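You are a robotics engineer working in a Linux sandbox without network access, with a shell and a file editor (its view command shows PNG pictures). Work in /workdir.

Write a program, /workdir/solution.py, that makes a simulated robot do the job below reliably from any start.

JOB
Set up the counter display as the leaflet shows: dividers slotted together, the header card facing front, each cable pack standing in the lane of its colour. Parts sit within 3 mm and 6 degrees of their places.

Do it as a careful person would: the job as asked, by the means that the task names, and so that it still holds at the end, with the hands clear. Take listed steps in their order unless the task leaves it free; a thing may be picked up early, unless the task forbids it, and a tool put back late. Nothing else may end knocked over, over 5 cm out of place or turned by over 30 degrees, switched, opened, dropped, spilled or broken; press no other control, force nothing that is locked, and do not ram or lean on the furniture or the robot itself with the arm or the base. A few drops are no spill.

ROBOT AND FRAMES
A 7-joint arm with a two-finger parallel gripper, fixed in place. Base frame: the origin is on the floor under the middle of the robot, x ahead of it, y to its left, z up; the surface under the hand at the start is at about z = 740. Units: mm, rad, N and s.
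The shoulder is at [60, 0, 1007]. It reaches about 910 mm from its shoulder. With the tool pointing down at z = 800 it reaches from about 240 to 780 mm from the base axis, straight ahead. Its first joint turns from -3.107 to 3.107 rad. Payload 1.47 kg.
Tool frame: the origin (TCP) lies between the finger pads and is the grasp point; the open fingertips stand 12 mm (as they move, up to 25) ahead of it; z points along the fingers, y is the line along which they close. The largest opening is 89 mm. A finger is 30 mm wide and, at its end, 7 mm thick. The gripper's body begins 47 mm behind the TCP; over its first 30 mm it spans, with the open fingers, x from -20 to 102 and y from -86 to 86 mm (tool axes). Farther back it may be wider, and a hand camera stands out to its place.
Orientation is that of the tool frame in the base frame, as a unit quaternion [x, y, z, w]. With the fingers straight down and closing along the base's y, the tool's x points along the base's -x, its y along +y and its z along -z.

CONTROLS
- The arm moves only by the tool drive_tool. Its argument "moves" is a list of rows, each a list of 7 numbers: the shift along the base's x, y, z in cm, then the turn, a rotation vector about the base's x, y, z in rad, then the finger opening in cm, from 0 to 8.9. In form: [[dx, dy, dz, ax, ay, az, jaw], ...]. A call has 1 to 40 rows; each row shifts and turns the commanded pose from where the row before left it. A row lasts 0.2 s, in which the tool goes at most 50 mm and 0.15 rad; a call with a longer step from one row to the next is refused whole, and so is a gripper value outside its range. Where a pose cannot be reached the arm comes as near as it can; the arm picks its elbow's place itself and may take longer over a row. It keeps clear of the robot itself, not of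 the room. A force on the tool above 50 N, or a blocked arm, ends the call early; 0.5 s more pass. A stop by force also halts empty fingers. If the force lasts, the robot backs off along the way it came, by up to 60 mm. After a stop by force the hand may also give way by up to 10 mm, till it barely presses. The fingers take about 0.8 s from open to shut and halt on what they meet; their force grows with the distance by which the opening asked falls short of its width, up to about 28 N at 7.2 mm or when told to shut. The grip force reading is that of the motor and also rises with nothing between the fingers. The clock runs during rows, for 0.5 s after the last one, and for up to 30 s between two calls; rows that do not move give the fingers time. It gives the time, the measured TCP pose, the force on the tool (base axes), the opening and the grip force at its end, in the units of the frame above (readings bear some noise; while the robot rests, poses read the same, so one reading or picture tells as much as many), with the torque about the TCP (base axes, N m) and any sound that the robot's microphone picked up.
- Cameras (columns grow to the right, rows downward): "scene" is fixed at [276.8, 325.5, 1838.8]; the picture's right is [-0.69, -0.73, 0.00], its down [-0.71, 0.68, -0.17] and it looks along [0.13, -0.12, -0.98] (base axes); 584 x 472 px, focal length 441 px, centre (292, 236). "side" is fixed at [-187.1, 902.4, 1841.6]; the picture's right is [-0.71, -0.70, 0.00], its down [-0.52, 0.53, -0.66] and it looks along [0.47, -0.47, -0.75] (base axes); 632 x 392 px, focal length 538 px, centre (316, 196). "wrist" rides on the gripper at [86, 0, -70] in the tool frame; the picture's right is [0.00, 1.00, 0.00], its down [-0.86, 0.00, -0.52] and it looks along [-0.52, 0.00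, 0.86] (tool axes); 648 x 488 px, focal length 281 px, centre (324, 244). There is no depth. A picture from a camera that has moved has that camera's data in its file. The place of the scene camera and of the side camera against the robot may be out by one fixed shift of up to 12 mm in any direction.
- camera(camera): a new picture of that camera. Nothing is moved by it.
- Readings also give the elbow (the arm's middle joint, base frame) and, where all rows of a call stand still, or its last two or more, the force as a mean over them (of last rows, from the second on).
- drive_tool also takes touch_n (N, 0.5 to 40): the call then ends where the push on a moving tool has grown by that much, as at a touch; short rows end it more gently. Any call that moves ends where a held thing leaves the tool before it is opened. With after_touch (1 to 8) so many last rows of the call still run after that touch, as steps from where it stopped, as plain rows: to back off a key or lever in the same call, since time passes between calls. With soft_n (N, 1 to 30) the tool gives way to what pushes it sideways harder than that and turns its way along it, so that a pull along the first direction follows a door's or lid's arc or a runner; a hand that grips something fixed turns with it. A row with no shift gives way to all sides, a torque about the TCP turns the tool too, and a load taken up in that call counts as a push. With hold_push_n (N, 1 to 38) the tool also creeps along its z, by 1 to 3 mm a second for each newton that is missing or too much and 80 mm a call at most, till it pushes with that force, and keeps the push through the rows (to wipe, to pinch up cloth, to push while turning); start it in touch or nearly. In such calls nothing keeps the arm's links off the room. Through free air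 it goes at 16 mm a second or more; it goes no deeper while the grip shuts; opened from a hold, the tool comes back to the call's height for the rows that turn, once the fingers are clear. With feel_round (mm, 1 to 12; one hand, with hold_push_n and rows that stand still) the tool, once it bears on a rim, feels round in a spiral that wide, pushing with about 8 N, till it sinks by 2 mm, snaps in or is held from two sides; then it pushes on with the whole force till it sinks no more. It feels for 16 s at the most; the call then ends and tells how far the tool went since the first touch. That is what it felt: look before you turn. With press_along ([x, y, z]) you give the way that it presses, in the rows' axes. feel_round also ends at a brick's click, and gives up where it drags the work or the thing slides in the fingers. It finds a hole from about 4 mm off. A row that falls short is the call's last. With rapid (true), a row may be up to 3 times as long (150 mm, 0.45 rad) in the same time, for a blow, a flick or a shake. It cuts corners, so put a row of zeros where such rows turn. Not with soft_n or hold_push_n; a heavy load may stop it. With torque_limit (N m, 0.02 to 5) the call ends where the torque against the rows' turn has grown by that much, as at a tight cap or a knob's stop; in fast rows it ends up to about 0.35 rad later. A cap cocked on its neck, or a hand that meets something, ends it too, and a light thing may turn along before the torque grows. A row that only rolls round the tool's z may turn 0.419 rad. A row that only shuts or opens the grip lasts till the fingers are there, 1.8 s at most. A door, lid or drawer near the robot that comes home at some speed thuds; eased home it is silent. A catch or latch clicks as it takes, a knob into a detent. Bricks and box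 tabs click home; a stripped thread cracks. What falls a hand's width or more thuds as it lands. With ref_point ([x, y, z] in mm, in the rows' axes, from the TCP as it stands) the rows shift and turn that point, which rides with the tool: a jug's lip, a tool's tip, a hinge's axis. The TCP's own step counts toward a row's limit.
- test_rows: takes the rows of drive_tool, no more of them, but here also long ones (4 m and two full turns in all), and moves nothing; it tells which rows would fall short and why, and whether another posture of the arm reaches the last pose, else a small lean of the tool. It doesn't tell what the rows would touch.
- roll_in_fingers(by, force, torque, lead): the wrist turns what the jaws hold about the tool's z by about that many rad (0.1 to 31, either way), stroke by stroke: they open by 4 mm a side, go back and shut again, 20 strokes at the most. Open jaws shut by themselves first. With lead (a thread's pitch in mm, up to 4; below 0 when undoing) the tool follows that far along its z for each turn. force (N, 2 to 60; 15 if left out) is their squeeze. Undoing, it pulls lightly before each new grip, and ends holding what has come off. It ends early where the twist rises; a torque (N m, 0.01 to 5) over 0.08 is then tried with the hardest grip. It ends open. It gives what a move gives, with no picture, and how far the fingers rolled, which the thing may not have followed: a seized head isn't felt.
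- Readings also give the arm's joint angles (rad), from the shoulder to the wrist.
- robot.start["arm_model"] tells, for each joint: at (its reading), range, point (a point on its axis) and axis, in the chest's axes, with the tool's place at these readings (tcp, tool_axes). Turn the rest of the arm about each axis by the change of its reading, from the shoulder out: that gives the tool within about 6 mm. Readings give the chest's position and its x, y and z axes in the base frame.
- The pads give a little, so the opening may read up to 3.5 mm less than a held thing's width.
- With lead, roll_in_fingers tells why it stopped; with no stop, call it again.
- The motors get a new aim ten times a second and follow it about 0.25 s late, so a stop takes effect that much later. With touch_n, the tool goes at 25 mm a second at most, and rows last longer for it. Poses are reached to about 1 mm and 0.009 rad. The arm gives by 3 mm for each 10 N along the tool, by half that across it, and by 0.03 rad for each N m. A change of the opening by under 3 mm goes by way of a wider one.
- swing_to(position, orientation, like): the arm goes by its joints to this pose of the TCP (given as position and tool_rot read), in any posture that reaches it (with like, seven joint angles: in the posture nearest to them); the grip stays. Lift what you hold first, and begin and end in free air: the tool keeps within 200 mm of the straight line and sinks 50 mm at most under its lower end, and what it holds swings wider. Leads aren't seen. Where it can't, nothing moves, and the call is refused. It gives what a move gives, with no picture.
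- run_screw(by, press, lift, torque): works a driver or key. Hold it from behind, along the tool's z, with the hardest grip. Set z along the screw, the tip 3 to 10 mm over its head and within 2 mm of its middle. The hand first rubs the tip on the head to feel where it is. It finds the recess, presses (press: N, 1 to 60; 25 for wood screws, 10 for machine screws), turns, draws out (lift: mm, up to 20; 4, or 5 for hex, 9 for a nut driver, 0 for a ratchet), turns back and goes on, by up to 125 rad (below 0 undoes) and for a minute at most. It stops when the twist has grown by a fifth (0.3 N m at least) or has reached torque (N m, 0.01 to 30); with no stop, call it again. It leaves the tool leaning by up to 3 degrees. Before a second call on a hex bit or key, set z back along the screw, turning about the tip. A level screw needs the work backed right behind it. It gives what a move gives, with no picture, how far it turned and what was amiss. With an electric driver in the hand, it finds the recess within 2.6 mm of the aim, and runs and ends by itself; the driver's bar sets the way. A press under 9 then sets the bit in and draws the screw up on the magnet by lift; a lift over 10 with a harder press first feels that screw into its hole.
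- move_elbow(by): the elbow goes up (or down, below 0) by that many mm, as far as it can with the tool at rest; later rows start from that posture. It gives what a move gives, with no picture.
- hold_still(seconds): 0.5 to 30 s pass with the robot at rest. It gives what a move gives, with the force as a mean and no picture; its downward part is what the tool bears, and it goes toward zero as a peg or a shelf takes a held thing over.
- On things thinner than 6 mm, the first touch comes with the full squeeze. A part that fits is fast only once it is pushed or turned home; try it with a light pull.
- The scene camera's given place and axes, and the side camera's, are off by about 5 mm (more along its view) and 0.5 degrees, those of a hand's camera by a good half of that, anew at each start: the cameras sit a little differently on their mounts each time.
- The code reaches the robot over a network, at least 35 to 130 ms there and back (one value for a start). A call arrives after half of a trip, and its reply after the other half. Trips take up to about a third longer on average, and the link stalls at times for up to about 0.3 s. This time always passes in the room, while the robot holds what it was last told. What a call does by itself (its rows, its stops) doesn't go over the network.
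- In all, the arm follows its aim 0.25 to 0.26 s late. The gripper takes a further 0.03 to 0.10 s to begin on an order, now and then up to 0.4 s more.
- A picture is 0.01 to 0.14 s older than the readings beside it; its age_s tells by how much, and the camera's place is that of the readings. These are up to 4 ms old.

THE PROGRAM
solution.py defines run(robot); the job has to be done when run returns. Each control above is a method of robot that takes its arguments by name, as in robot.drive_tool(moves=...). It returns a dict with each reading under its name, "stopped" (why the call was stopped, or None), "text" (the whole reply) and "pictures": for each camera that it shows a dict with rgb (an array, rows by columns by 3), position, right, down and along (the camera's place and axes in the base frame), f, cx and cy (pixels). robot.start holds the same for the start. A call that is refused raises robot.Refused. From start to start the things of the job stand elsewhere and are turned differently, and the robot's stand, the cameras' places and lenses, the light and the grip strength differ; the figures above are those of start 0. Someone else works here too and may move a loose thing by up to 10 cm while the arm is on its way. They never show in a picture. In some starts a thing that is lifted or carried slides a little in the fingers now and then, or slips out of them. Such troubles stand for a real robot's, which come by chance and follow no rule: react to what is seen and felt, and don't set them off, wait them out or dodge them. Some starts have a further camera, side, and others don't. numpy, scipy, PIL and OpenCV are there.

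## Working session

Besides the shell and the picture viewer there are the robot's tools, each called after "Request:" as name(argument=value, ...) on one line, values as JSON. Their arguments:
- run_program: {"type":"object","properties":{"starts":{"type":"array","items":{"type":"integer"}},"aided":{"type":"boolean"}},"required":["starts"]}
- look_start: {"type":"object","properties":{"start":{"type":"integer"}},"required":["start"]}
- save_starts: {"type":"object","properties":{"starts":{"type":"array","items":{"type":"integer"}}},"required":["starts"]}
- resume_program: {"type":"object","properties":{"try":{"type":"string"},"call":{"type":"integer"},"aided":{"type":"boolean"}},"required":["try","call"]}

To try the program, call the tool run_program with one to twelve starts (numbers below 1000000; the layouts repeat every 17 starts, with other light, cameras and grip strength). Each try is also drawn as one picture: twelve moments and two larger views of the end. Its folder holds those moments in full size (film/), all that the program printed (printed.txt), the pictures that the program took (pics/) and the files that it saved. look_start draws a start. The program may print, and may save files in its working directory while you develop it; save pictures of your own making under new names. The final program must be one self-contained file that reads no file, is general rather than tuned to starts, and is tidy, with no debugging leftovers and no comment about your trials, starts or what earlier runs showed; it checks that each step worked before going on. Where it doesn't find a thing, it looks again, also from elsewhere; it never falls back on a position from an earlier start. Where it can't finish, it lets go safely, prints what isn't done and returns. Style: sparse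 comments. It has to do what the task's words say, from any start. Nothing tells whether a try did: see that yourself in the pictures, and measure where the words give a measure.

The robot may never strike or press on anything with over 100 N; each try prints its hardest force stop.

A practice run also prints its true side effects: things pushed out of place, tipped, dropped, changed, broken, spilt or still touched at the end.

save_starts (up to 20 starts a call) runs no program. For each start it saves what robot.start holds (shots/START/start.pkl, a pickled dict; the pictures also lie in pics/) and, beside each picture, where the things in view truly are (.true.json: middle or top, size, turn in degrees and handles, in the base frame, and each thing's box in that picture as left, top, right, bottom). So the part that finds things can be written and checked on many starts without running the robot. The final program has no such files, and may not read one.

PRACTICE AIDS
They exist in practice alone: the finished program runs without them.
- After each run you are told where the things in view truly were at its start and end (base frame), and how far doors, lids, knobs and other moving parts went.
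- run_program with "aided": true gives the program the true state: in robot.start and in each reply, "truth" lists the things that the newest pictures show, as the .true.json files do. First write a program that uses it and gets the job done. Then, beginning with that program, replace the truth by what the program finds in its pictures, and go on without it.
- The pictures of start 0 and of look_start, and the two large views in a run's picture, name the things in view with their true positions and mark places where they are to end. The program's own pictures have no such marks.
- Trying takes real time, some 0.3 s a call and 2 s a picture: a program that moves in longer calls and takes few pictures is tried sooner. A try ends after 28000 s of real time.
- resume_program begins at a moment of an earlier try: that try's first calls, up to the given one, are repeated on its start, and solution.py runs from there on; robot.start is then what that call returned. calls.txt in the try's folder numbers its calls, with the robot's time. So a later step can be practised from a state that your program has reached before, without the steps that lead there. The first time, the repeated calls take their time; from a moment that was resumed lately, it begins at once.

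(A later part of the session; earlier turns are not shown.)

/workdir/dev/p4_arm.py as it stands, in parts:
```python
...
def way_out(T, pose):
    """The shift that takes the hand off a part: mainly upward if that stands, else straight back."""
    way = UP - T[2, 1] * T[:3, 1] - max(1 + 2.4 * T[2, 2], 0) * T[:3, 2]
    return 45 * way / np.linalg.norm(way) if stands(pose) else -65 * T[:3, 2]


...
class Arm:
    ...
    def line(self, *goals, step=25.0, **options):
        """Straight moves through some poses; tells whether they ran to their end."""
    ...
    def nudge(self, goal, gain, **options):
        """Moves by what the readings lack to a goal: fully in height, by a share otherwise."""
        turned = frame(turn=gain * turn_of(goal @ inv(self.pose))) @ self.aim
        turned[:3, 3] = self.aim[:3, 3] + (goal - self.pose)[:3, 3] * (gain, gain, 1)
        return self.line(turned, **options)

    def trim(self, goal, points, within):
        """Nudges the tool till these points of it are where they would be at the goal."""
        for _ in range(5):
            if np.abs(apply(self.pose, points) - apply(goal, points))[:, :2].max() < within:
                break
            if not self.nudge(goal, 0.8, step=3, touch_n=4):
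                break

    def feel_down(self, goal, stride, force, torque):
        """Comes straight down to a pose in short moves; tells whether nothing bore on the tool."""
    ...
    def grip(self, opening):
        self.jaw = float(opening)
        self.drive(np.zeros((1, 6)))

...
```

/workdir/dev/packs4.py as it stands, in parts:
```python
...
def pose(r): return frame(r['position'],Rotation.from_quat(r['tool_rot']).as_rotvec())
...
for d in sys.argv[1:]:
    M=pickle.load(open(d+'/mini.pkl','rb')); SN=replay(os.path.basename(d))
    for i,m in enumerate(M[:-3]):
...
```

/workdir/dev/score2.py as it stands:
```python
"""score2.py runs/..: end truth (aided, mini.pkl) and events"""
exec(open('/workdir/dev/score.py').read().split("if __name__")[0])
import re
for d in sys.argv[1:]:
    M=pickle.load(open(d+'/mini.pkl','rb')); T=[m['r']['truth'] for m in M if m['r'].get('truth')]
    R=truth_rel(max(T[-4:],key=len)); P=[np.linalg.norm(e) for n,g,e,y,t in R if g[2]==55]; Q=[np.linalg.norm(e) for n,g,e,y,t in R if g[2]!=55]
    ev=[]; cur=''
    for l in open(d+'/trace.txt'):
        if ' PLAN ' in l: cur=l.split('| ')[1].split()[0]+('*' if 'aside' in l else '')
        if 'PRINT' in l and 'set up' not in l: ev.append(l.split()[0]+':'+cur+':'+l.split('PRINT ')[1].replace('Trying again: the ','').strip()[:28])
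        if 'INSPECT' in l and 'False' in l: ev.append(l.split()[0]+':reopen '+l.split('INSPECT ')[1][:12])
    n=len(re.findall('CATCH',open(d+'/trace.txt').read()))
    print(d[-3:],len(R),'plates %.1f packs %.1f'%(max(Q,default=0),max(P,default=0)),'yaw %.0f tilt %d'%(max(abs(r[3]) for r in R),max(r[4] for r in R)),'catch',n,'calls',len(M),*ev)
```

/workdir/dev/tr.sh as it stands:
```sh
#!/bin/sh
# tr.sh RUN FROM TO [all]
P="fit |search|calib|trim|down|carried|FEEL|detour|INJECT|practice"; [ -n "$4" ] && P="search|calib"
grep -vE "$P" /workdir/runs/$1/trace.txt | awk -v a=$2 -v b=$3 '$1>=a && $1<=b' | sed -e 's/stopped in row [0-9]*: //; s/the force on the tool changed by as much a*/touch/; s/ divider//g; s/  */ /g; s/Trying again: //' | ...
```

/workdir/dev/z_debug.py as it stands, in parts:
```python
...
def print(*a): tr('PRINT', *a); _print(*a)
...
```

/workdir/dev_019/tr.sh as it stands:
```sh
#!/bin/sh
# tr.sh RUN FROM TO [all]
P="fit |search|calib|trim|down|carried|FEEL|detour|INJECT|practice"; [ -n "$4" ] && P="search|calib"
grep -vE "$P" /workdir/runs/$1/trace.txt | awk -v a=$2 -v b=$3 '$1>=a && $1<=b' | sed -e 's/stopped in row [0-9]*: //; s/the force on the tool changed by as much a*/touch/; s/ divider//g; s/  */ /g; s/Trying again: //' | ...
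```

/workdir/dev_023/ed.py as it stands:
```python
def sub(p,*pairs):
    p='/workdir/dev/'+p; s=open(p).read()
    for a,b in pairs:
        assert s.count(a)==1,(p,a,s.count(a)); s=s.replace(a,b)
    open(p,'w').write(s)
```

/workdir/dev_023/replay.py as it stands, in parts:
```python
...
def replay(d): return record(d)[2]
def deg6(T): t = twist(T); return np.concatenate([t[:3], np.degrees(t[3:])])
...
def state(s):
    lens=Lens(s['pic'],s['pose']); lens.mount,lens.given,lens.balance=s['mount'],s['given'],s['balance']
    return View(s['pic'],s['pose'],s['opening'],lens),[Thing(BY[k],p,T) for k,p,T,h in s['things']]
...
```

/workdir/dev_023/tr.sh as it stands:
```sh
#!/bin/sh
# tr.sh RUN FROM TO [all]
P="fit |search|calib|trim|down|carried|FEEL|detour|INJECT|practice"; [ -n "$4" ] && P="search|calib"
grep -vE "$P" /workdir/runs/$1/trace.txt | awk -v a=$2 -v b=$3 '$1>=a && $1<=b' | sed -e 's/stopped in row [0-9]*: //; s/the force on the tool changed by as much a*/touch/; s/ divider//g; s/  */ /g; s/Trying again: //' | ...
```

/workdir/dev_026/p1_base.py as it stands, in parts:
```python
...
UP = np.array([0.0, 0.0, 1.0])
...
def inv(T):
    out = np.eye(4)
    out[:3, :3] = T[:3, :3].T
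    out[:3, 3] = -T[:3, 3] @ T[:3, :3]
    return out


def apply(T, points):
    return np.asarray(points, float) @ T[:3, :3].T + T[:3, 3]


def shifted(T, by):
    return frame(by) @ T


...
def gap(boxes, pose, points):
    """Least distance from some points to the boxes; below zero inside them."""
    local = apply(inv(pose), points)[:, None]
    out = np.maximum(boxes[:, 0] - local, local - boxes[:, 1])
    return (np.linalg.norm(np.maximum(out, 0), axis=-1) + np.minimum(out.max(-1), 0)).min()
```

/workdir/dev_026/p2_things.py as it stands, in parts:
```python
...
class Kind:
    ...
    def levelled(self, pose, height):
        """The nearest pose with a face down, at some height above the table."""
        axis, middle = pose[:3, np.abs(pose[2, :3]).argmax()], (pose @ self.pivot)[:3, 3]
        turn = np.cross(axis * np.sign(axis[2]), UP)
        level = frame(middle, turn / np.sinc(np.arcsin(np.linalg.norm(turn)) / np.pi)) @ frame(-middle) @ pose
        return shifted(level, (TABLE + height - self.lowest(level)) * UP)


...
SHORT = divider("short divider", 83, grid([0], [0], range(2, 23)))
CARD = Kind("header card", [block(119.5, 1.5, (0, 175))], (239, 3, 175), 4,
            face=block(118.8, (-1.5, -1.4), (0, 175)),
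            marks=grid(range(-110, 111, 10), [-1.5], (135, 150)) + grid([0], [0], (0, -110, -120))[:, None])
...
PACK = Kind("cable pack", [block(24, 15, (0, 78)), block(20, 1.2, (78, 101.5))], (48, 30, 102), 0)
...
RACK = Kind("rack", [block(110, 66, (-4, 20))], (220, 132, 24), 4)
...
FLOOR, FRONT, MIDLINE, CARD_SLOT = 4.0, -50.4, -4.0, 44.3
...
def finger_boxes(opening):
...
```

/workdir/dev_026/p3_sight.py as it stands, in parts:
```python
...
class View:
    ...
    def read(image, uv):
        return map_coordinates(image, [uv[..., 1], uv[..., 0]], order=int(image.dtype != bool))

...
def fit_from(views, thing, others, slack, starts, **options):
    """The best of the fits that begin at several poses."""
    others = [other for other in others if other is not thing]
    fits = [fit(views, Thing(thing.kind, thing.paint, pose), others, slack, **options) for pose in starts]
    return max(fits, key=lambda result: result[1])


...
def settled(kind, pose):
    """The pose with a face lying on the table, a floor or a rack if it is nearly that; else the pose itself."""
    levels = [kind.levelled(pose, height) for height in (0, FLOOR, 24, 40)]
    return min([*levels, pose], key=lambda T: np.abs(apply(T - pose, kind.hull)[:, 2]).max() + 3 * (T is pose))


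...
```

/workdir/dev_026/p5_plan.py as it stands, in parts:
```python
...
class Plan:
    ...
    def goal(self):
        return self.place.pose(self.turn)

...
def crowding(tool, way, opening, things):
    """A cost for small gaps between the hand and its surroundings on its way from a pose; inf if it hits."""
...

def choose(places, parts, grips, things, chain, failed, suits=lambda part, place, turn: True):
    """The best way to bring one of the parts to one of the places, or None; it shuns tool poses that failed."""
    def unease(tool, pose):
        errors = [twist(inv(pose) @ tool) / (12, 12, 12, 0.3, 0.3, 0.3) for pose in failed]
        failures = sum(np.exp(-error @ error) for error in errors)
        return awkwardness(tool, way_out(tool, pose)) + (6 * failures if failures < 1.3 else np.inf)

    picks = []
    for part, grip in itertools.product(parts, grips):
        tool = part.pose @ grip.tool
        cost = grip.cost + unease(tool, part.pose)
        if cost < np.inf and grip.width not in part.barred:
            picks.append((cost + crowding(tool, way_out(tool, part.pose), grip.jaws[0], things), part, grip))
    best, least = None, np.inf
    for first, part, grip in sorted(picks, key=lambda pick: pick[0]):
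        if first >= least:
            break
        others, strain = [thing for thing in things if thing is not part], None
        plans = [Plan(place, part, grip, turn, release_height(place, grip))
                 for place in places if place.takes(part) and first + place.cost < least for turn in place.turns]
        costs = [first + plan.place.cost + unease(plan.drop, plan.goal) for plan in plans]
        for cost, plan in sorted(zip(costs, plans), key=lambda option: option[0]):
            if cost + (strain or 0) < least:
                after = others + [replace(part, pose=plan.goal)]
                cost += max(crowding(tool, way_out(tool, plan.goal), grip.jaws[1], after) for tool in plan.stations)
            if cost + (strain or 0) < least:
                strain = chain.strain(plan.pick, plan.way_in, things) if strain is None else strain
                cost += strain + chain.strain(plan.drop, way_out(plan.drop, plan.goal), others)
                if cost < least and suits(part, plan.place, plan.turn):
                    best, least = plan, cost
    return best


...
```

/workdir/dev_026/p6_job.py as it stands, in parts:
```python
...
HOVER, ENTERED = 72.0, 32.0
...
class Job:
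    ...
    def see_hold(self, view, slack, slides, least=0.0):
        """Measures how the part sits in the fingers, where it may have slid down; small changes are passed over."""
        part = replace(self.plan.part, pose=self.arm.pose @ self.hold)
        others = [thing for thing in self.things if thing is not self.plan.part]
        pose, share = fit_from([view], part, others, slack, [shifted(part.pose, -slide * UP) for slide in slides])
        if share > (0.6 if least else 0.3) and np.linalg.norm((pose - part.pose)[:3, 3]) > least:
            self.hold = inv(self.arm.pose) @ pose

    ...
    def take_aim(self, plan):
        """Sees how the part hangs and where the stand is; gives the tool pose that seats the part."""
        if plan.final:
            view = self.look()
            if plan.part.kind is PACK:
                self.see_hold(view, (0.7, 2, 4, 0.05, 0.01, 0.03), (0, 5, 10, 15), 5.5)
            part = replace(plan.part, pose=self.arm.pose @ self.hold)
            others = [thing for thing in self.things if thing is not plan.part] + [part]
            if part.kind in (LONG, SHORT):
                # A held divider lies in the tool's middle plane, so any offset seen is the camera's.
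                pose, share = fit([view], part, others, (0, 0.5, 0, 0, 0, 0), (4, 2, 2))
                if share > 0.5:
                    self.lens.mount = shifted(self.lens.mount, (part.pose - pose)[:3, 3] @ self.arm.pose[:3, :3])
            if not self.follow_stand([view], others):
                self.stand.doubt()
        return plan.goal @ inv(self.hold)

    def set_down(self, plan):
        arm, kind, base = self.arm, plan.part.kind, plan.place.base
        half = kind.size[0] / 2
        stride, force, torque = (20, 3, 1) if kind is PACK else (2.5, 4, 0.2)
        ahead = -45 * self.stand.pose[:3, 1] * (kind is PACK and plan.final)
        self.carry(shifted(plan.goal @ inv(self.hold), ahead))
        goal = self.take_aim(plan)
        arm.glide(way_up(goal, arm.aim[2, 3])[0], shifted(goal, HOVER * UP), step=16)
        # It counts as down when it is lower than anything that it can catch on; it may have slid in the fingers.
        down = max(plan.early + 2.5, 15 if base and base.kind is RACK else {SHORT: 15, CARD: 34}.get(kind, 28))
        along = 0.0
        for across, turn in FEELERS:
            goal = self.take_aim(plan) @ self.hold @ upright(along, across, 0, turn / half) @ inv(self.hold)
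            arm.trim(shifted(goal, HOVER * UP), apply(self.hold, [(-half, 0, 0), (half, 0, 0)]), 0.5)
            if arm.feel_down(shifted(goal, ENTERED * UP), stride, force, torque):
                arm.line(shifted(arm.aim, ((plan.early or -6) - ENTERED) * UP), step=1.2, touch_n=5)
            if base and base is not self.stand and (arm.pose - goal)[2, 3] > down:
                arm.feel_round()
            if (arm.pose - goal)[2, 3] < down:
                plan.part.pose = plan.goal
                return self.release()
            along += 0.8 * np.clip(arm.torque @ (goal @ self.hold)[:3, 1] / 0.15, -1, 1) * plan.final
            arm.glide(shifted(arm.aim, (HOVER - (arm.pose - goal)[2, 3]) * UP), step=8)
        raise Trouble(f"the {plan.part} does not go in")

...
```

```bash
cd /workdir && python dev/packs3.py q runs/027_*; python dev/packs3.py v runs/027_start215 runs/027_start210 runs/027_start209 runs/027_start216| tail -n +12; grep INSPECT runs/027_start215/trace.txt | grep pack | cut -c1-100
```

```text
102
goal vs true place           [0.0, -0.01, -0.05] [0.4, 0.55, 0.29]
belief at 32                 [-0.01, 0.18, -0.02, 31.99] [0.59, 0.55, 0.17, 0.63]
belief at touch              [-0.06, 0.18, -0.01, -0.66] [0.58, 0.53, 0.19, 1.42]
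true-belief at 32            [0.01, -0.51, -0.08, 0.86] [0.34, 0.91, 0.36, 1.52]
true-belief at touch         [0.04, -0.53, -0.11, 0.73] [0.33, 0.93, 0.38, 1.43]
open                         [-0.08, 0.06, 0.17, -0.25, -0.0] [0.5, 0.31, 0.88, 0.55, 0.0]
tool at open                 [0.04, -0.05, -0.02, -0.09] [0.35, 0.39, 0.15, 0.27]
leave                        [0.0, 0.0, 0.0, 0.0, 0.0] [0.0, 0.0, 0.0, 0.0, 0.0]
end vs goal                  [-0.1, -0.29, 0.05, 0.0, 0.07] [0.81, 0.93, 0.93, 0.0, 0.34]
end vs place                 [-0.1, -0.3, -0.0] [0.86, 1.02, 0.97]
215 285  0.6 -0.6 | -0.4  1.1 -0.1 | -0.6 -1.4  0.1  2.0 | -1.0 -0.5  3.1  0.0 | -1.0 -0.5  3.1 |
215 310  0.4 -0.4 |  0.4  0.7 -0.1 |  0.2 -2.8  0.2  2.0 |  1.1 -2.3 -2.8  0.0 |  1.1 -2.3 -2.8 |
215 332  0.9 -0.0 |  0.3 -0.8  0.1 |  0.8 -3.0  0.1  2.0 |  0.8 -3.0 -2.9  0.0 |  0.8 -3.0 -2.9 |
215 353  0.8  0.1 |  0.2  1.0 -0.1 |  0.2 -1.7  0.3  1.0 | -0.3 -0.8  0.3  0.0 | -0.3 -0.8  0.3 |
215 385  0.8 -0.4 | -0.0  0.7  0.3 | -0.0  1.3  0.0  0.0 | -0.0  1.3  0.0  0.0 | -0.0  1.3  0.0 |
215 414  0.3 -0.3 | -0.1  0.0 -0.1 | -0.3  0.3 -0.8  0.0 | -0.3  0.3 -0.8  0.0 | -0.3  0.3 -0.8 |
215 444  0.6 -0.2 |  0.3 -0.3 -0.3 |  0.5 -0.2 -0.8  0.0 |  0.5 -0.2 -0.8  0.0 |  0.5 -0.2 -0.8 |
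215 467  0.4 -0.2 |  0.0  0.3 -0.0 | -0.6 -0.1  0.2  0.0 | -0.6 -0.1  0.2  0.0 | -0.6 -0.1  0.2 |
215 488  0.9 -0.5 | -0.5  0.1 -0.2 |  0.1  0.2 -0.8  0.0 |  0.1  0.2 -0.8  0.0 |  0.1  0.2 -0.8 |
215 510  0.4 -0.6 | -0.4  1.5 -0.1 | -0.6 -1.8  0.1  2.0 | -1.9 -1.4  4.1  0.0 | -1.9 -1.4  4.1 |
210 332 -0.4  0.0 | -0.1  0.1  0.3 |  0.5 -0.3 -0.2  0.0 |  0.5 -0.3 -0.2  0.0 |  0.5 -0.3 -0.2 |
210 360  0.3  0.6 | -0.2  0.6  0.2 | -0.8  0.5  0.8  0.0 | -0.8  0.5  0.8  0.0 | -0.8  0.5  0.8 |
210 385 -0.7 -1.7 |  0.7 -0.2  0.0 |  1.2  0.7 -0.1  0.0 |  0.7  1.6 -0.1  0.0 |  0.7  1.6 -0.1 |
210 408 -0.6 -1.3 | -0.4 -1.3 -0.1 | -0.8 -0.5 -0.1  0.0 | -0.8 -0.5 -0.1  0.0 | -0.8 -0.5 -0.1 |
210 446 -0.1 -0.4 | -0.5  0.3  0.0 | -0.5  0.8 -0.2  0.0 | -0.5  0.8 -0.2  0.0 | -0.5  0.8 -0.2 |
210 471  0.5  0.2 |  0.8  0.2  0.0 |  1.4 -0.1  0.0  1.0 |  1.4 -0.1  1.0  0.0 |  1.4 -0.1  1.0 |
210 502  0.1  0.3 |  2.5  0.6 -0.4 |  2.4  0.8  0.0  0.0 |  2.4  0.8  0.0  0.0 |  2.4  0.8  0.0 |
210 528  0.1  1.1 |  0.0  0.7  0.1 |  0.1  0.0 -0.0  0.0 |  0.1  0.0 -0.0  0.0 |  0.1  0.0 -0.0 |
209 288 -0.1 -0.1 | -0.2  0.3 -0.1 | -0.8 -0.3 -0.6  0.0 | -0.8 -0.3  0.4  0.0 | -0.8 -0.3  0.4 |
209 314 -0.0  0.0 | -0.9  0.0 -0.1 | -1.9 -0.8  0.4  1.0 | -1.9 -0.8  0.4  0.0 | -1.9 -0.8  0.4 |
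209 341  0.1 -0.8 |  0.0 -0.4 -0.1 |  0.1 -0.2  0.4  0.0 | -0.7 -0.8  0.4  0.0 | -0.7 -0.8  0.4 |
209 368 -0.1  0.1 |  1.0  0.2 -0.2 |  1.0 -0.5  0.3  0.0 |  1.0 -0.5 -0.7  0.0 |  1.0 -0.5 -0.7 |
209 398 -0.3  0.3 |  0.6  0.7 -0.0 |  0.9  0.4  0.3  0.0 |  0.9  0.4  0.3  0.0 |  0.9  0.4  0.3 |
209 431 -0.4  0.1 |  0.2 -0.3  0.1 |  0.0 -0.3  0.3  0.0 |  0.0 -0.3  0.3  0.0 |  0.0 -0.3  0.3 |
209 458 -0.3 -0.5 |  0.1 -0.1 -0.1 |  0.2  0.2 -0.5  0.0 |  0.2  0.2 -0.5  0.0 |  0.2  0.2 -0.5 |
209 485 -0.6 -1.0 |  0.1  0.1  0.1 |  0.1  0.4  0.5  0.0 |  0.1  0.4  0.5  0.0 |  0.1  0.4  0.5 |
209 506 -0.4 -0.0 | -0.4 -0.6 -0.0 |  0.2 -1.3  0.3  1.0 | -1.2 -1.0  1.3  0.0 | -1.2 -1.0  1.3 |
216 283  0.2  0.7 | -0.7 -0.6 -0.2 | -0.4 -2.3 -0.0  1.0 | -1.2 -1.7  2.0  0.0 | -1.2 -1.7  2.0 |
216 307 -0.3  0.5 |  1.1 -0.4 -0.1 |  1.3 -0.3 -0.1  0.0 |  1.3 -0.3 -0.1  0.0 |  1.3 -0.3 -0.1 |
216 331  0.2  0.5 |  0.5 -0.3  0.0 |  0.4 -2.8  0.1  2.0 | -0.4 -2.2  2.1  0.0 | -0.4 -2.2  2.1 |
216 359 -0.3  0.3 |  0.2  0.2  0.1 | -0.1 -0.4  1.0  0.0 | -0.1 -0.4 -0.0  0.0 | -0.1 -0.4 -0.0 |
216 391  0.4  0.4 | -0.4  0.6 -0.2 | -0.9 -1.6 -0.9  1.0 | -1.7 -1.0  1.1  0.0 | -1.7 -1.0  1.1 |
216 415 -0.0  0.6 |  0.3 -0.2 -0.0 |  0.5 -3.5  0.0  2.0 | -0.3 -2.9  2.0  0.0 | -0.3 -2.9  2.0 |
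216 440  0.5  0.4 | -0.7  0.2  0.4 | -0.6  0.4  0.1  0.0 | -0.6  0.4  0.1  0.0 | -0.6  0.4  0.1 |
216 463  0.2  0.8 | -0.1  0.1  0.5 | -0.3  0.4 -0.0  0.0 | -0.3  0.4 -0.0  0.0 | -0.3  0.4 -0.0 |
216 493 -0.0  0.4 | -0.1 -0.5 -0.0 |  0.1 -0.5 -0.0  0.0 | -0.7  0.1  1.0  0.0 | -0.7  0.1  1.0 |
363 INSPECT red pack, back row False [-1.1  2.2  0.  -0.  -0.  -3.7]
363 INSPECT yellow pack, back row True [ 0.9 -0.9 -0.   0.  -0.  -0.1]
363 INSPECT blue pack, back row True [-1.  -1.5  0.  -0.  -0.   3.4]
363 INSPECT orange pack, back row False [ 1.6 -2.6  0.   0.   0.  -3.1]
395 INSPECT red pack, back row False [-0.7  2.5  0.  -0.  -0.  -4.1]
395 INSPECT yellow pack, back row True [ 0.9 -1.3 -0.   0.   0.  -0.2]
395 INSPECT blue pack, back row True [-0.9 -1.2 -0.  -0.  -0.   3.8]
395 INSPECT orange pack, back row True [ 0.1  1.2  0.  -0.   0.  -0.1]
424 INSPECT red pack, back row True [ 0.6  0.7  0.  -0.  -0.  -1.1]
424 INSPECT yellow pack, back row True [ 0.4 -1.2 -0.   0.   0.  -0. ]
424 INSPECT blue pack, back row True [-1.  -1.3 -0.  -0.  -0.   3.7]
424 INSPECT orange pack, back row True [ 0.   1.1 -0.   0.   0.  -0.3]
520 INSPECT red pack, back row True [ 0.7  0.6 -0.  -0.  -0.  -1.5]
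520 INSPECT yellow pack, back row True [ 0.8 -1.1 -0.  -0.   0.   0.1]
520 INSPECT blue pack, back row True [-0.8 -1.2 -0.  -0.  -0.   3.6]
520 INSPECT orange pack, back row True [ 0.2  1.2 -0.   0.   0.  -0.6]
520 INSPECT red pack, front row True [-0.7  0.   0.  -0.  -0.   0.5]
520 INSPECT yellow pack, front row True [-1.1 -1.6  0.  -0.  -0.   4.2]
520 INSPECT blue pack, front row True [-0.9  0.5  0.  -0.  -0.  -1.3]
520 INSPECT orange pack, front row True [ 0.7 -0.5 -0.   0.   0.  -0.8]
```

```bash
cd /workdir && cat dev/packs5.py dev/packs6.py; dev/tr.sh 027_start215 265 335 all
```

```text
exec(open('/workdir/dev/replay.py').read())
import re
E=[]
for d in sys.argv[1:]:
    SN=replay(os.path.basename(d))
    for c in sorted({int(l.split()[0]) for l in open(d+'/trace.txt') if re.match(r'\d+ INSPECT \w+ pack',l)}):
        v,th=state(SN[c]); T=SN[c]['truth']; B=th[0].pose; st=[t for t in T if 'stand' in t['name']][0]; S=upright(*st['centre'][:2],TABLE,turn_of(B)[2]); e=[]
        for t in th:
            b=apply(inv(B),t.middle)[:2]
            if t.kind is PACK and (abs(b)<(120,45)).all():
                p=min([apply(inv(S),q['centre'])[:2] for q in T if 'pack' in q['name']],key=lambda p:np.linalg.norm(p-b)); e.append([*(b-p),round(b[0]/30)*30,b[1]>0])
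        e=np.array(e); E.append(e); print(d[-3:],c,len(e),e[:,:2].mean(0),e[:,:2].std(0))
E=np.vstack(E); print(E[:,:2].mean(0),E[:,:2].std(0))
for y in (1,0): print(y,E[E[:,3]==y,:2].mean(0))
for x in LANES: print(x,E[E[:,2]==x,:2].mean(0))
exec(open('/workdir/dev/replay.py').read())
import re
if not os.path.exists('/tmp/pk024.pkl'):
    AP,IN=[],[]
    for d in sorted(glob.glob('runs/024_*')):
        SN=replay(os.path.basename(d)); L=open(d+'/trace.txt').read().split('\n')
        IN+=[[SN[k] for k in sorted(k for k in SN if k<=c)[-2:]] for c in sorted({int(l.split()[0]) for l in L if re.match(r'\d+ INSPECT \w+ pack',l)})]
        AP+=[SN[int(b.split()[0])] for a,b in zip(L,L[1:]) if re.match(r'\d+ PLAN \w+ pack',a) and ' fit ' in b]
    pickle.dump((AP,IN),open('/tmp/pk024.pkl','wb'))
AP,IN=pickle.load(open('/tmp/pk024.pkl','rb')); rows=pickle.load(open('/tmp/hold024.pkl','rb'))
for w,d,z0,z1,tw,tz in eval(sys.argv[1]):
    PACK.boxes=[block(w,d,(z0,z1)),block(tw,1.2,(z1,tz))]; PACK.__post_init__(); print((w,d,z0,z1,tw,tz))
    e=[]
    for s in AP:
        v,th=state(s); t=min((t for t in th if t.kind is PACK),key=lambda t:np.linalg.norm(t.middle-v.tool[:3,3])); q=min((q for q in s['truth'] if 'pack' in q['name']),key=lambda q:np.linalg.norm(q['centre']-t.middle))
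        t.pose[2,3]=q['foot_top_z'][0]; p,sh=measure([v],t,th); p=p@HALF_TURN if apply(inv(p),v.camera[:3,3])[1]>0 else p; e.append([*-apply(inv(p@PACK.pivot),q['centre']),sh])
    print('  approach',np.mean(e,0),np.std(e,0)); E=[]
    for ss in IN:
        V=[state(s)[0] for s in ss]; th=state(ss[-1])[1]; T=ss[-1]['truth']; B=th[0].pose; st=[t for t in T if 'stand' in t['name']][0]; S=upright(*st['centre'][:2],TABLE,turn_of(B)[2])
        P=[t for t in th if t.kind is PACK and (abs(apply(inv(B),t.middle)[:2])<(120,45)).all()]
        for t in P:
            p,sh=fit(V,t,th,(2,2,0,0,0,.03)); b=apply(inv(B),p[:3,3])[:2]; q=min([apply(inv(S),q['centre'])[:2] for q in T if 'pack' in q['name']],key=lambda p:np.linalg.norm(p-b)); E.append([*(b-q),sh,(b[1]<0)+(len(P)>4)])
    E=np.array(E); print('  inspect',*[f'{E[E[:,3]==k,:3].mean(0)} {E[E[:,3]==k,:2].std(0)}' for k in range(3)]); F=[]
    for r in rows:
        s=r['snaps'][-1]; v,th=state(s); k=[t[3] for t in s['things']].index(True); part=replace(th[k],pose=v.tool@r['hold']); del th[k]
        p,sh=fit([v],part,th,(0.7,2,4,.05,.01,.03)); F.append([*deg6(inv(part.pose@PACK.pivot@frame(r['hover']))@p@PACK.pivot)[:4],sh])
    print('  held',np.mean(F,0),np.std(F,0))
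268 fit blue cable pack 0.93 [ 0.2 -0.1 -0.1 0. 0. -0.6]
271 trim [ 0.5 -0.2 0.6 -0. 0.1 -0.1]
272 held 39.20 [ 0.4 -0.3 0.1 -0. 0.1 -0.1]
277 carried 205
278 fit blue cable pack 1.00 [-0.1 0.4 -2.3 -1.5 0.2 -0. ]
278 fit stand 0.86 [ 1.5 -0.6 0. -0. 0. 0. ]
280 fit blue cable pack 0.94 [ 0.3 -0.1 -6.1 -1.5 -0.3 0. ]
280 fit stand 0.81 [-1.3 0. 0. 0. -0. -0. ]
281 trim [-0. 0.3 0.9 -0.3 0. 0.3]
284 down [ 0.9 -0.2 -0.1 -0.2 -0.3 -0.1] [-0.5 -0.2 -0.2] [ 0. -1. -1.]
285 stop: touch [ 0. -0.7 0.9] [538.8 256.6 856.2]
285 seated [-0.3 1.3 -2. 0.2 -0.1 -0.1] w 39.20
288 PLAN red pack, back row | red cable pack [484. -54. 791.] tilts 11 11 w 40 to [601. 359. 795.] [ 0. -0. 1.]
291 fit red cable pack 1.00 [-0.3 0.3 -0.5 0. 0. 0.1]
295 trim [ 0.5 0.1 -0.7 0.2 -0.1 0.2]
296 held 39.00 [ 0.6 0.2 -0.7 -0.2 -0.1 0.2]
303 carried 205
304 fit red cable pack 0.98 [-0.2 -5.5 -4.9 -0.8 0.1 -0. ]
304 fit stand 0.83 [-0.2 0.5 0. -0. 0. 0. ]
306 fit red cable pack 1.00 [ 0.1 0.3 -0.1 0.4 -0.1 0.2]
306 fit stand 0.81 [-0. -0.7 0. -0. 0. -0.1]
306 trim [ 0. 0.2 0.9 -0.1 -0.3 -0. ]
309 down [-0.3 -0.1 -0.6 0.1 0.5 -0. ] [ 0.1 0.7 -0.9] [ 0. 0. -2.]
310 stop: touch [-0.3 0.7 1.4] [593.9 363. 854.8]
310 seated [-0.7 -0.6 -3.4 0.1 0.4 -0.1] w 39.40
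313 PLAN orange pack, back row | orange cable pack [620. 39. 791.] tilts 11 11 w 40 to [517. 200. 795.] [-0. 0. 1.]
316 fit orange cable pack 0.95 [ 0. 0.9 -0. 0. 0. 0.2]
319 trim [ 0.5 -0.5 0.6 -0.1 -0. -0.2]
320 held 39.40 [ 0.5 -0.5 0.5 -0.1 -0. -0.2]
325 carried 205
326 fit orange cable pack 1.00 [-0.1 1.7 -8.1 -0.5 0.1 -0.3]
326 fit stand 0.87 [ 1.2 0.6 0. -0. 0. 0.1]
328 fit orange cable pack 1.00 [ 0.1 0.2 -0. 0.2 -0.1 -0.1]
328 fit stand 0.80 [-0.6 0.1 0. 0. -0. 0. ]
329 trim [ 0.5 -0. -0.4 -0.2 0.1 0.1]
331 down [ 0.9 -0.4 -0.5 0.2 -0.4 0.1] [ 0.1 0.4 -0.4] [-1. 4. 1.]
332 stop: touch [-0.4 -0.1 0. ] [509.4 203.5 857.4]
332 seated [ 0.6 -0.6 -2.5 0.2 -0.3 0.1] w 39.40
335 PLAN yellow pack, back row | yellow cable pack [ 554. -109. 791.] tilts 11 11 w 40 to [574. 305. 795.] [-0. 0. 1.]
```

```bash
cd /workdir && cat dev/packs4.py; ls runs/*/mini.pkl | sed 's/runs\///; s/\/mini.pkl//' | tr '\n' ' '
```

```text
exec(open('/workdir/dev/replay.py').read())
def pose(r): return frame(r['position'],Rotation.from_quat(r['tool_rot']).as_rotvec())
rows=[]
for d in sys.argv[1:]:
    M=pickle.load(open(d+'/mini.pkl','rb')); SN=replay(os.path.basename(d))
    for i,m in enumerate(M[:-3]):
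        if m['plan'] and 'pack' in m['plan'][0] and m['hold'] is not None and M[i+1]['hold'] is None and m['r']['grip_width']>35:
            g=i
            while M[g]['hold'] is not None: g-=1
            hold=M[g+1]['hold']; hold=hold@HALF_TURN if inv(hold)[1,0]>0 else hold
            def off(q):
                P=pose(q['r'])@hold@PACK.pivot
                t=min([t for t in q['r']['truth'] if 'pack' in t['name']],key=lambda t:np.linalg.norm(np.subtract(t['centre'],P[:3,3])))
                return apply(inv(P),t['centre'])
            if np.linalg.norm((pose(m['r'])@hold-m['plan'][1])[:3,3])>8: continue
            cams=[q['i'] for q in M[g:i] if q['n']=='camera']; k=[j for j in range(g,i) if M[j]['i']==cams[-1]][0]
            P=pose(m['r'])@hold@PACK.pivot; t=min([t for t in M[i+1]['r']['truth'] if 'pack' in t['name']],key=lambda t:np.linalg.norm(np.subtract(t['centre'],P[:3,3])))
            rows.append(dict(d=d[-3:],i=m['i'],pre=off(M[g-1]),grasp=off(M[g]),lift=np.mean([off(q) for q in M[g+1:g+3]],0),hover=np.mean([off(q) for q in M[k-3:i] if q['n']!='camera'],0),end=apply(inv(P),t['centre']),hold=hold,snaps=[SN[c] for c in cams[-2:]],name=m['plan'][0]))
pickle.dump(rows,open('/tmp/hold024.pkl','wb'))
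024_start164 024_start165 024_start166 024_start167 024_start168 024_start169 024_start175 024_start176 025_start177 025_start178 025_start179 025_start180 025_start181 025_start182 025_start183 025_start184 025_start185 025_start186 025_start187 025_start188 027_start205 027_start206 027_start207 027_start208 027_start209 027_start210 027_start211 027_start212 027_start213 027_start214 027_start215 027_start216 
```

```bash
cd /workdir && sed -i "s#/tmp/hold024.pkl#/tmp/hold027.pkl#; s/grasp=off(M\[g\]),/grasp=off(M[g]),series=np.array([off(q) for q in M[g:i]]),/" dev/packs4.py && python dev/packs4.py runs/024_* runs/027_* && cat > dev/packs7.py <<'E'
exec(open('/workdir/dev/replay.py').read())
np.set_printoptions(precision=1)
rows=pickle.load(open('/tmp/hold027.pkl','rb'))
for r in rows:
    r['fits']=[]
    for s in r['snaps']:
        v,th=state(s); k=[t[3] for t in s['things']].index(True); part=replace(th[k],pose=v.tool@r['hold']); del th[k]
        p,sh=fit_from([v],part,th,(0.7,2,4,.05,.01,.03),[shifted(part.pose,-z*UP) for z in (0,5,10,15)]); r['fits'].append([*deg6(inv(part.pose@PACK.pivot)@p@PACK.pivot)[:4],sh])
    r['fits']=np.array(r['fits'])
    if abs(r['hover'][1])>1.3 or r['hover'][2]<-2: print(r['d'],r['i'],'grasp',r['grasp'][1:],'lift',r['lift'][1:],'hover',r['hover'],'end',r['end'][:2],'fit',r['fits'][-1,:4])
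H=np.array([r['hover'] for r in rows]); F=np.array([r['fits'][-1] for r in rows]); print(len(H),H.mean(0),H.std(0),(F[:,:3]-H).mean(0),(F[:,:3]-H).std(0))
E
python dev/packs7.py
```

```text
Traceback (most recent call last):
  File "/workdir/dev/packs4.py", line 18, in <module>
    rows.append(dict(d=d[-3:],i=m['i'],pre=off(M[g-1]),grasp=off(M[g]),series=np.array([off(q) for q in M[g:i]]),lift=np.mean([off(q) for q in M[g+1:g+3]],0),hover=np.mean([off(q) for q in M[k-3:i] if q['n']!='camera'],0),end=apply(inv(P),t['centre']),hold=hold,snaps=[SN[c] for c in cams[-2:]],name=m['plan'][0]))
                                                                                        ~~~^^^
  File "/workdir/dev/packs4.py", line 12, in off
    P=pose(q['r'])@hold@PACK.pivot
      ~~~~^^^^^^^^
  File "/workdir/dev/packs4.py", line 2, in pose
    def pose(r): return frame(r['position'],Rotation.from_quat(r['tool_rot']).as_rotvec())
                              ~^^^^^^^^^^^^
KeyError: 'position'
python3.13: can't open file '/workdir/dev/packs7.py': [Errno 2] No such file or directory
```

```bash
cd /workdir && sed -i "s/for q in M\[g:i\]\]),lift/for q in M[g:i] if q['n']!='camera']),lift/" dev/packs4.py && python dev/packs4.py runs/024_* runs/027_* ; cat > dev/packs7.py <<'E'
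exec(open('/workdir/dev/replay.py').read())
np.set_printoptions(precision=1)
rows=pickle.load(open('/tmp/hold027.pkl','rb'))
for r in rows:
    r['fits']=[]
    for s in r['snaps']:
        v,th=state(s); k=[t[3] for t in s['things']].index(True); part=replace(th[k],pose=v.tool@r['hold']); del th[k]
        p,sh=fit_from([v],part,th,(0.7,2,4,.05,.01,.03),[shifted(part.pose,-z*UP) for z in (0,5,10,15)]); r['fits'].append([*deg6(inv(part.pose@PACK.pivot)@p@PACK.pivot)[:4],sh])
    r['fits']=np.array(r['fits'])
    if abs(r['hover'][1])>1.3 or r['hover'][2]<-2: print(r['d'],r['i'],'grasp',r['grasp'][1:],'lift',r['lift'][1:],'hover',r['hover'],'end',r['end'][:2],'fit',r['fits'][-1,:4])
H=np.array([r['hover'] for r in rows]); F=np.array([r['fits'][-1] for r in rows]); print(len(H),H.mean(0),H.std(0),(F[:,:3]-H).mean(0),(F[:,:3]-H).std(0))
E
python dev/packs7.py
```

```text
164 427 grasp [ 0.3 -0.6] lift [ 0.8 -0.7] hover [ 0.2  0.8 -6.6] end [0.4 1.3] fit [ 0.   1.7 -9.3 -0.9]
165 160 grasp [ 1.  -0.2] lift [1.3 0.2] hover [-0.   1.5 -5.3] end [-0.6  1.9] fit [-0.1  3.6 -8.4 -1.8]
165 187 grasp [ 0.2 -0.3] lift [ 1.  -0.5] hover [ 0.2  0.1 -7.3] end [-0.3  0.3] fit [-0.2  1.6 -9.7 -2.3]
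165 213 grasp [-0.1 -0.2] lift [-0.1  0. ] hover [-0.   1.2 -2.6] end [-0.  1.] fit [-0.3  3.  -7.2  0.8]
165 345 grasp [ 0.3 -0.2] lift [0.6 0.4] hover [ 0.2  0.6 -5.1] end [-0.1  0.2] fit [-0.1  1.8 -9.4 -0.4]
165 400 grasp [ 2.7 -0.2] lift [ 2.6 -0.2] hover [-0.1  3.  -0.3] end [0.1 2.3] fit [ 0.1  4.2 -1.8  0.6]
167 134 grasp [1.2 0. ] lift [1.7 0.3] hover [-0.3  1.3  0.3] end [-0.3  1.3] fit [ 0.5  4.  -3.9 -2. ]
167 184 grasp [1.4 0.1] lift [1.  0.4] hover [-0.4  1.5  0. ] end [-0.8  0.9] fit [ 0.1  3.2 -3.5 -1.5]
168 272 grasp [0.2 0.2] lift [ 0.4 -0.1] hover [ 0.1  0.2 -5.7] end [-0.1  0.6] fit [  0.    2.7 -10.   -2. ]
168 343 grasp [-0.1  0.6] lift [0.5 0.6] hover [ 0.1  1.1 -2.2] end [0.3 1.5] fit [ 0.   2.7 -5.8 -0.9]
168 538 grasp [0.7 0.1] lift [0.3 0.3] hover [ 0.2  0.5 -2.9] end [-0.6  0.6] fit [ 0.   2.2 -6.5 -1.1]
175 115 grasp [ 0.6 -0.7] lift [ 0.5 -0.8] hover [-0.4  0.8 -2.7] end [-0.5  0.9] fit [ 0.   2.4 -4.1 -0.4]
175 306 grasp [ 1.2 -0.8] lift [ 0.8 -1. ] hover [-0.2  1.3 -4.7] end [-0.2  1.5] fit [ 0.   3.  -6.1 -0.9]
205 610 grasp [-0.4  1.3] lift [-0.6  1.5] hover [ 0.1  2.3 -1.4] end [0.3 1.6] fit [ 0.   5.1 -5.7  2.2]
207 843 grasp [0.7 0.5] lift [ 0.3 -1.4] hover [-0.2  0.9 -4.8] end [0.1 0.4] fit [-0.1  1.5 -6.9 -1. ]
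207 1017 grasp [-0.   0.2] lift [0.1 0.5] hover [ 0.1  0.4 -2.1] end [ 0.3 -0. ] fit [-0.   1.9 -5.4 -1.2]
212 474 grasp [-0.   0.3] lift [-0.9  0.4] hover [-0.  -0.4 -3.4] end [0.3 0. ] fit [  0.    2.  -10.   -0.1]
213 433 grasp [-0.4  0.8] lift [-0.4  0.9] hover [ 0.  -0.5 -2.2] end [ 0.  -0.6] fit [ 0.   2.8 -3.1 -2.2]
215 285 grasp [-0.5  0.1] lift [0.1 0.1] hover [ 0.  -0.2 -3.4] end [-0.5 -0.3] fit [ 0.1  1.3 -6.1 -1.5]
215 310 grasp [-0.4  0.5] lift [0.4 0.7] hover [ 0.1  2.1 -1.8] end [0.9 1.8] fit [ 0.1  4.7 -5.   0.4]
215 332 grasp [-0.7  0. ] lift [-1.2 -0. ] hover [-0.3 -0.2 -5.2] end [ 0.5 -0.1] fit [ 0.   2.1 -8.  -0.2]
215 353 grasp [-0.6  0.2] lift [-0.8  0. ] hover [ 0.  -1.  -4.1] end [-0.3  0.3] fit [ 0.1  2.  -8.3 -1.6]
215 510 grasp [-0.5  0.5] lift [-0.6  1. ] hover [ 0.2 -0.1 -3.2] end [-1.3 -0.6] fit [ 0.1  1.8 -7.3 -1. ]
216 415 grasp [0.2 0.6] lift [-0.5  1.1] hover [-0.1 -2.  -6.4] end [-0.6 -1.7] fit [ 0.   0.8 -9.9 -3.4]
155 [-0.   0.2 -0.2] [0.2 0.7 1.7] [-0.   2.  -2.9] [0.2 0.8 1. ]
```

```bash
cd /workdir && cat >> dev/packs7.py <<'E'
pickle.dump([{k:v for k,v in r.items() if k!='snaps'} for r in rows],open('/tmp/hold027b.pkl','wb'))
E
python dev/packs7.py | tail -1; cat > /tmp/r.py <<'E'
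import pickle,numpy as np
np.set_printoptions(precision=2,suppress=True,linewidth=200)
rows=pickle.load(open('/tmp/hold027b.pkl','rb'))
H=np.array([r['hover'] for r in rows]); F=np.array([r['fits'][-1] for r in rows]); F0=np.array([r['fits'][0] for r in rows]); E=np.array([r['end'] for r in rows]); D=np.array([r['d'] for r in rows]); C=np.array([r['name'].split()[0] for r in rows])
R=F[:,:3]-H
for c in set(C): print(c,R[C==c].mean(0),R[C==c].std(0),F[C==c,3].mean())
print('per start',np.array([R[D==d].mean(0) for d in sorted(set(D))]).std(0),'within',np.vstack([R[D==d]-R[D==d].mean(0) for d in set(D)]).std(0))
print('two pictures',(F-F0).mean(0),(F-F0).std(0))
for name,t in (('hover y',H[:,1]),('end y',E[:,1])):
  for nm,G in (('last',F),('mean',(F+F0)/2)):
    A=np.c_[np.ones(len(F)),G[:,1:4]]; w=np.linalg.lstsq(A,t,rcond=None)[0]; print(name,nm,t.mean().round(2),t.std().round(2),w,(t-A@w).std().round(2),np.abs(t-A@w).max().round(1))
s=H[:,2]<-1.3; print(s.sum(),E[s].mean(0),E[s].std(0),E[~s].mean(0),E[~s].std(0))
E
python /tmp/r.py
```

```text
155 [-0.   0.2 -0.2] [0.2 0.7 1.7] [-0.   2.  -2.9] [0.2 0.8 1. ]
red [-0.01  2.78 -3.47] [0.24 0.49 0.69] -1.8979233323181413
yellow [-0.04  2.03 -3.01] [0.21 0.77 1.25] -1.2213060071686261
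blue [ 0.04  1.36 -2.38] [0.22 0.5  1.04] -1.1354317737094024
orange [-0.1   1.78 -2.69] [0.23 0.39 0.65] -1.3107351639491907
per start [0.18 0.38 0.63] within [0.15 0.66 0.81]
two pictures [ 0.01 -0.28 -0.05 -0.01 -0.02] [0.12 0.4  1.32 0.57 0.09]
hover y last 0.15 0.68 [-0.3   0.43 -0.02  0.39] 0.49 1.7
hover y mean 0.15 0.68 [-0.23  0.43 -0.02  0.5 ] 0.46 1.3
end y last 0.13 0.7 [-0.44  0.38 -0.06  0.32] 0.55 2.1
end y mean 0.13 0.7 [-0.3   0.36 -0.06  0.44] 0.53 1.8
22 [-0.14  0.52 -4.45] [0.51 0.87 1.78] [-0.03  0.07  0.3 ] [0.51 0.64 0.51]
```

```bash
cd /workdir && cat > /tmp/r2.py <<'E'
exec(open('/workdir/dev/packs3.py').read().split("print(len(rows))")[0])
np.set_printoptions(precision=2)
b0,b1=A['b0'][:,:2],A['b1'][:,:2]
print([np.corrcoef(b0[:,k],b1[:,k])[0,1].round(2) for k in (0,1)],(b1-b0).std(0),np.percentile(np.linalg.norm(b1,axis=1),(50,75,90,97,100)))
e=A['t3'][:,:2]+A['se'][:,:2]; ok=A['t0'][:,4]-A['b0'][:,3]<2.2
print(ok.sum(),e[ok].std(0),(e-b1)[ok].std(0),[np.polyfit(b1[ok,k],e[ok,k],1) for k in (0,1)],np.percentile(np.linalg.norm(e[ok],axis=1),(50,75,90,97,100)),np.percentile(np.linalg.norm((e-b1)[ok],axis=1),(50,75,90,97,100)))
E
python /tmp/r2.py q runs/024_* runs/027_*
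```

```text
[np.float64(0.53), np.float64(0.41)] [0.53 0.57] [0.61 0.93 1.19 1.49 2.55]
143 [0.82 0.91] [0.62 0.8 ] [array([0.95, 0.01]), array([ 0.86, -0.05])] [1.01 1.41 1.96 2.22 2.7 ] [0.86 1.14 1.5  1.93 2.25]
```

```bash
cd /workdir && python - <<'E'
exec(open('dev/ed.py').read())
sub('p6_job.py',
('''        """Measures how the part sits in the fingers, where it may have slid down; small changes are passed over."""
''','''        """Measures how the part sits in the fingers; a level shift of its foot by under `least` is passed over."""
'''),
('''np.linalg.norm((pose - part.pose)[:3, 3]) > least''','''np.linalg.norm((pose - part.pose)[:2, 3]) > least'''),
('''(0, 5, 10, 15), 5.5)''','''(0, 5, 10, 15), 6.5)'''),
('''        down = max(plan.early + 2.5, 15 if base and base.kind is RACK else {SHORT: 15, CARD: 34}.get(kind, 28))
''','''        down = max(plan.early + 2.5, 15 if kind is SHORT or base and base.kind is RACK else 28)
'''),
('''            if arm.feel_down(shifted(goal, ENTERED * UP), stride, force, torque):
''','''            if entered := arm.feel_down(shifted(goal, ENTERED * UP), stride, force, torque):
'''),
('''            if (arm.pose - goal)[2, 3] < down:
                plan.part.pose = plan.goal
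''','''            if (arm.pose - goal)[2, 3] < down or entered and kind is CARD:
                if kind is PACK and plan.final:
                    arm.reseat(goal, apply(self.hold @ kind.pivot, [(0, 0, 0)]))
                plan.part.pose = plan.goal
'''))
sub('p4_arm.py',
('''    def trim(self, goal, points, within):
        """Nudges the tool till these points of it are where they would be at the goal."""
        for _ in range(5):
            if np.abs(apply(self.pose, points) - apply(goal, points))[:, :2].max() < within:
                break
            if not self.nudge(goal, 0.8, step=3, touch_n=4):
                break
''','''    def beside(self, goal, points):
        """How far these points of the tool are, seen from above, from where they would be at the goal."""
        return np.abs(apply(self.pose - goal, points))[:, :2].max()

    def trim(self, goal, points, within):
        for _ in range(5):
            if self.beside(goal, points) < within or not self.nudge(goal, 0.8, step=3, touch_n=4):
                break

    def reseat(self, goal, points):
        """Lifts a little and touches down again if it has come down beside the goal."""
        for _ in range(2):
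            if self.beside(goal, points) > 1:
                self.line(shifted(self.aim, 6 * UP))
                self.trim(shifted(goal, (self.pose - goal)[2, 3] * UP), points, 0.5)
                self.line(shifted(self.aim, -9 * UP), step=1.2, touch_n=5)
'''))
sub('p5_plan.py',
('''                after = others + [replace(part, pose=plan.goal)]
                cost += max(crowding(tool, way_out(tool, plan.goal), grip.jaws[1], after) for tool in plan.stations)
''','''                after = others + [replace(part, pose=plan.goal)]
                cost += max(crowding(tool, way_out(tool, plan.goal), grip.jaws[1], after) for tool in plan.stations)
                cost += np.inf if pinches(plan.drop, grip.width, others) else 0
'''),
('''        others, strain = [thing for thing in things if thing is not part], None
''','''        others, strain = [thing for thing in things if thing is not part], None
        if pinches(part.pose @ grip.tool, grip.width, others):
            continue
'''),
('''def choose(places,''','''def pinches(tool, opening, things):
    """Whether the fingers would shut on one of these things."""
    return any(gap(finger_boxes(opening), tool, thing.hull) < -1.5 for thing in things)


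def choose(places,'''))
sub('p3_sight.py',
('''    levels = [kind.levelled(pose, height) for height in (0, FLOOR, 24, 40)]
''','''    on_edge = kind.foot and abs(pose[2, 1]) < 0.5
    levels = [kind.levelled(pose, height) for height in ([FLOOR] if on_edge else [0, FLOOR, 24, 40])]
'''))
E
cat dev/t16.py; ls /tmp/cards* | head -20; python dev/t24.py 025_start181 025_start177
```

```text
"""card locate + rescue on the drops of batch 018"""
exec(open('/workdir/dev/lib13.py').read())
for r in sys.argv[2:]:
    S,before,p,q=pickle.load(open(f'/tmp/cards/{r}.pkl','rb')); _,table,chain=scene(f'018_start{r}')
    V=[state(s)[0] for s in S[:4]]; th=state(S[0])[1]; b=state(before)[1]; card=[t for t in b if t.kind is CARD][0]
    held=[T for k,pt,T,h in before['things'] if h]
    t0=time.time(); pose,score=locate(V,card,th,table); t1=time.time()-t0; card.pose=pose
    tr=[t for s in S[:4] for t in s['truth'] if t['name']=='header card'][0]
    print(r,round(score,2),f'{t1:.0f}s',(tr['centre']-card.middle).round(1),tr['tilt'],round(np.degrees(np.arccos(pose[2,2]))),tr['yaw'],round(np.degrees(np.arctan2(pose[1,0],pose[0,0]))),round(measure(V,card,th)[1],2),end=' ')
    th.append(card); pickle.dump([(t.kind.name,t.paint,t.pose) for t in th],open(f'/tmp/cards/th{r}.pkl','wb'))
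    print(rescue(card,th,table,chain,steps(th[0],COLOURS)[2]) if sys.argv[1]=='r' else '',flush=True)
102.pkl
104.pkl
106.pkl
108.pkl
109.pkl
110.pkl
112.pkl
113.pkl
th102.pkl
th104.pkl
th106.pkl
th108.pkl
th109.pkl
th110.pkl
th112.pkl
th113.pkl
025_start181 l35 s10 s35 s60 h10 b11 r11 o11 y11 b11 r11 o11 y0 15
025_start177 l15 s10 s10 s10 h10 o11 r11 b20 y20 o11 r11 b20 y20 35
```

```bash
cd /workdir && cat > dev/slips2.py <<'E'
import sys,re,glob
for f in sorted(glob.glob('/workdir/runs/*/trace.txt')):
    held=0
    for l in open(f):
        if ' PLAN ' in l: cur=l.split('| ')[1].split('tilts')[0] if '| ' in l else l[:60]
        if '  held' in l: held=int(l.split()[0])
        if 'left the tool' in l and 'practice' not in l: print(f.split('/')[3][:3],f.split('/')[3][9:],re.sub(' +',' ',cur.replace(' divider','').replace(' cable pack','')),'+%d'%(int(l.split()[0])-held),re.sub(' +',' ',l[l.rindex('['):].strip()))
E
python dev/slips2.py
```

```text
012 43 195 PLAN short at 60 mm [537. 48.] tilt 10 16 False +204 [ 0.4 -0.1 4.2]Traceback (most recent call last):
  File "/workdir/dev/slips2.py", line 7, in <module>
    if 'left the tool' in l and 'practice' not in l: print(f.split('/')[3][:3],f.split('/')[3][9:],re.sub(' +',' ',cur.replace(' divider','').replace(' cable pack','')),'+%d'%(int(l.split()[0])-held),re.sub(' +',' ',l[l.rindex('['):].strip()))
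                                                                                                                                                                                                                          ~~~~~~~~^^^^^
ValueError: substring not found
```

```bash
cd /workdir && sed -i "s/and 'practice' not in l:/and 'practice' not in l and '[' in l and 'stop:' in l and '012_' not in f:/" dev/slips2.py && python dev/slips2.py
```

```text
013 34 307 PLAN orange pack, back row [283. 93.] tilt 11 52 True
 +316 [-0.5 0.6 0.2]
013 37 102 PLAN short at 60 mm [ 64. 657.] tilt 10 16 True
 +111 [ 0.4 -0.1 2.5]
013 44 351 PLAN orange pack, front row [437. 191.] tilt 11 52 True
 +360 [-1.8 -0.6 -0.4]
014 33 287 PLAN blue pack, back row blue [425. 359. 791. +2 [ 413.6 373. 1051.8]
014 33 330 PLAN red pack, back row red [405. 253. 791.]  +2 [ 404.2 250.1 1007.7]
014 33 619 PLAN aside blue [496. 368. 755.] tilts 15 75  +2 [500.5 369. 883.6]
014 37 122 PLAN short at 0 mm short [-20. 743. 770. +2 [-18.2 739.6 830.7]
015 40 46 PLAN long long [163. 770. 770.] tilts 30  +4 [288.4 599.9 879.5]
015 40 46 PLAN long long [163. 770. 770.] tilts 30  +5 [288.4 599.8 879.2]
015 40 1817 PLAN aside long [223. 711. 863.] tilts 45 45 w  +2 [ 226.8 707.5 1013.9]
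015 58 91 PLAN short at 0 mm short [460. 491. 770.] +2 [460.9 488.2 834.5]
015 58 773 PLAN blue pack, front row blue [ 304. -289.  +6 [402. 78.3 981. ]
015 59 352 PLAN red pack, back row red [ 394. -105. 791 +3 [ 389.6 -107.8 1054.7]
015 59 601 PLAN aside red [363. -52. 765.] tilts 15 75 w +8 [390.1 -61.5 846.7]
016 71 short [ 26. 524. 742.]  +4 [ 52.7 502.1 854.4]
017 90 short [297. 613. 741.]  +6 [238.6 588.3 889.2]
018 112 header card [586. 304. 832.]  +28 [586.4 301.6 985.4]
019 123 blue [489. 80. 791.]  +2 [494.7 80. 972.7]
019 126 long [509. 429. 770.]  +7 [446.5 158. 872.9]
019 126 red [ 318. -162. 791.]  +4 [ 373.4 -108.5 982.7]
019 127 short [460. 490. 770.]  +2 [460.1 488.2 878.7]
022 146 short [162. 700. 770.]  +2 [163.7 697.9 830.6]
022 146 blue [410. 284. 791.]  +2 [ 407. 279.5 1054.8]
022 147 red [554. 36. 791.]  +2 [ 559.2 36.4 1018.8]
022 148 blue [454. 120. 791.]  +4 [ 452.9 223.7 1055.8]
022 148 orange [539. 255. 791.]  +2 [ 537. 247.6 1051.7]
022 148 orange [366. 194. 792.]  +5 [ 297. 411.6 1052.6]
022 148 red [432. 275. 792.]  +3 [ 431.3 282.5 1049. ]
022 149 blue [444. 10. 792.]  +2 [442.8 14.9 879.2]
024 164 blue [ 456. -122. 791.]  +2 [ 451.8 -123.9 1025. ]
024 164 blue [ 456. -121. 791.]  +3 [ 499.8 -23.2 1057.6]
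024 165 orange [365. 194. 791.]  +5 [ 301.2 408.4 1055.3]
024 168 header card [585. 373. 832.]  +90 [319.5 487.3 980.6]
024 168 orange [359. 190. 791.]  +3 [354.7 187. 978.9]
024 175 yellow [370. 310. 791.]  +4 [376. 351.9 981.9]
024 175 blue [401. 229. 792.]  +4 [428.9 342.7 931.1]
027 205 header card [ 580. -100. 832.]  +2 [ 578.7 -100.3 1020.6]
027 205 yellow [ 397. -254. 791.]  +2 [ 392.7 -254.4 1054.2]
027 205 red [ 345. -192. 791.]  +4 [ 410.6 -122. 1058.1]
027 205 blue [481. -2. 790.]  +2 [ 476.8 -2.4 1048.4]
027 207 short [-21. 743. 770.]  +4 [ 84.7 685.6 883.1]
027 207 short [ 91. 771. 770.]  +2 [ 94.2 767.6 841.5]
027 213 short [460. 320. 770.]  +14 [502.1 89.4 855.6]
```

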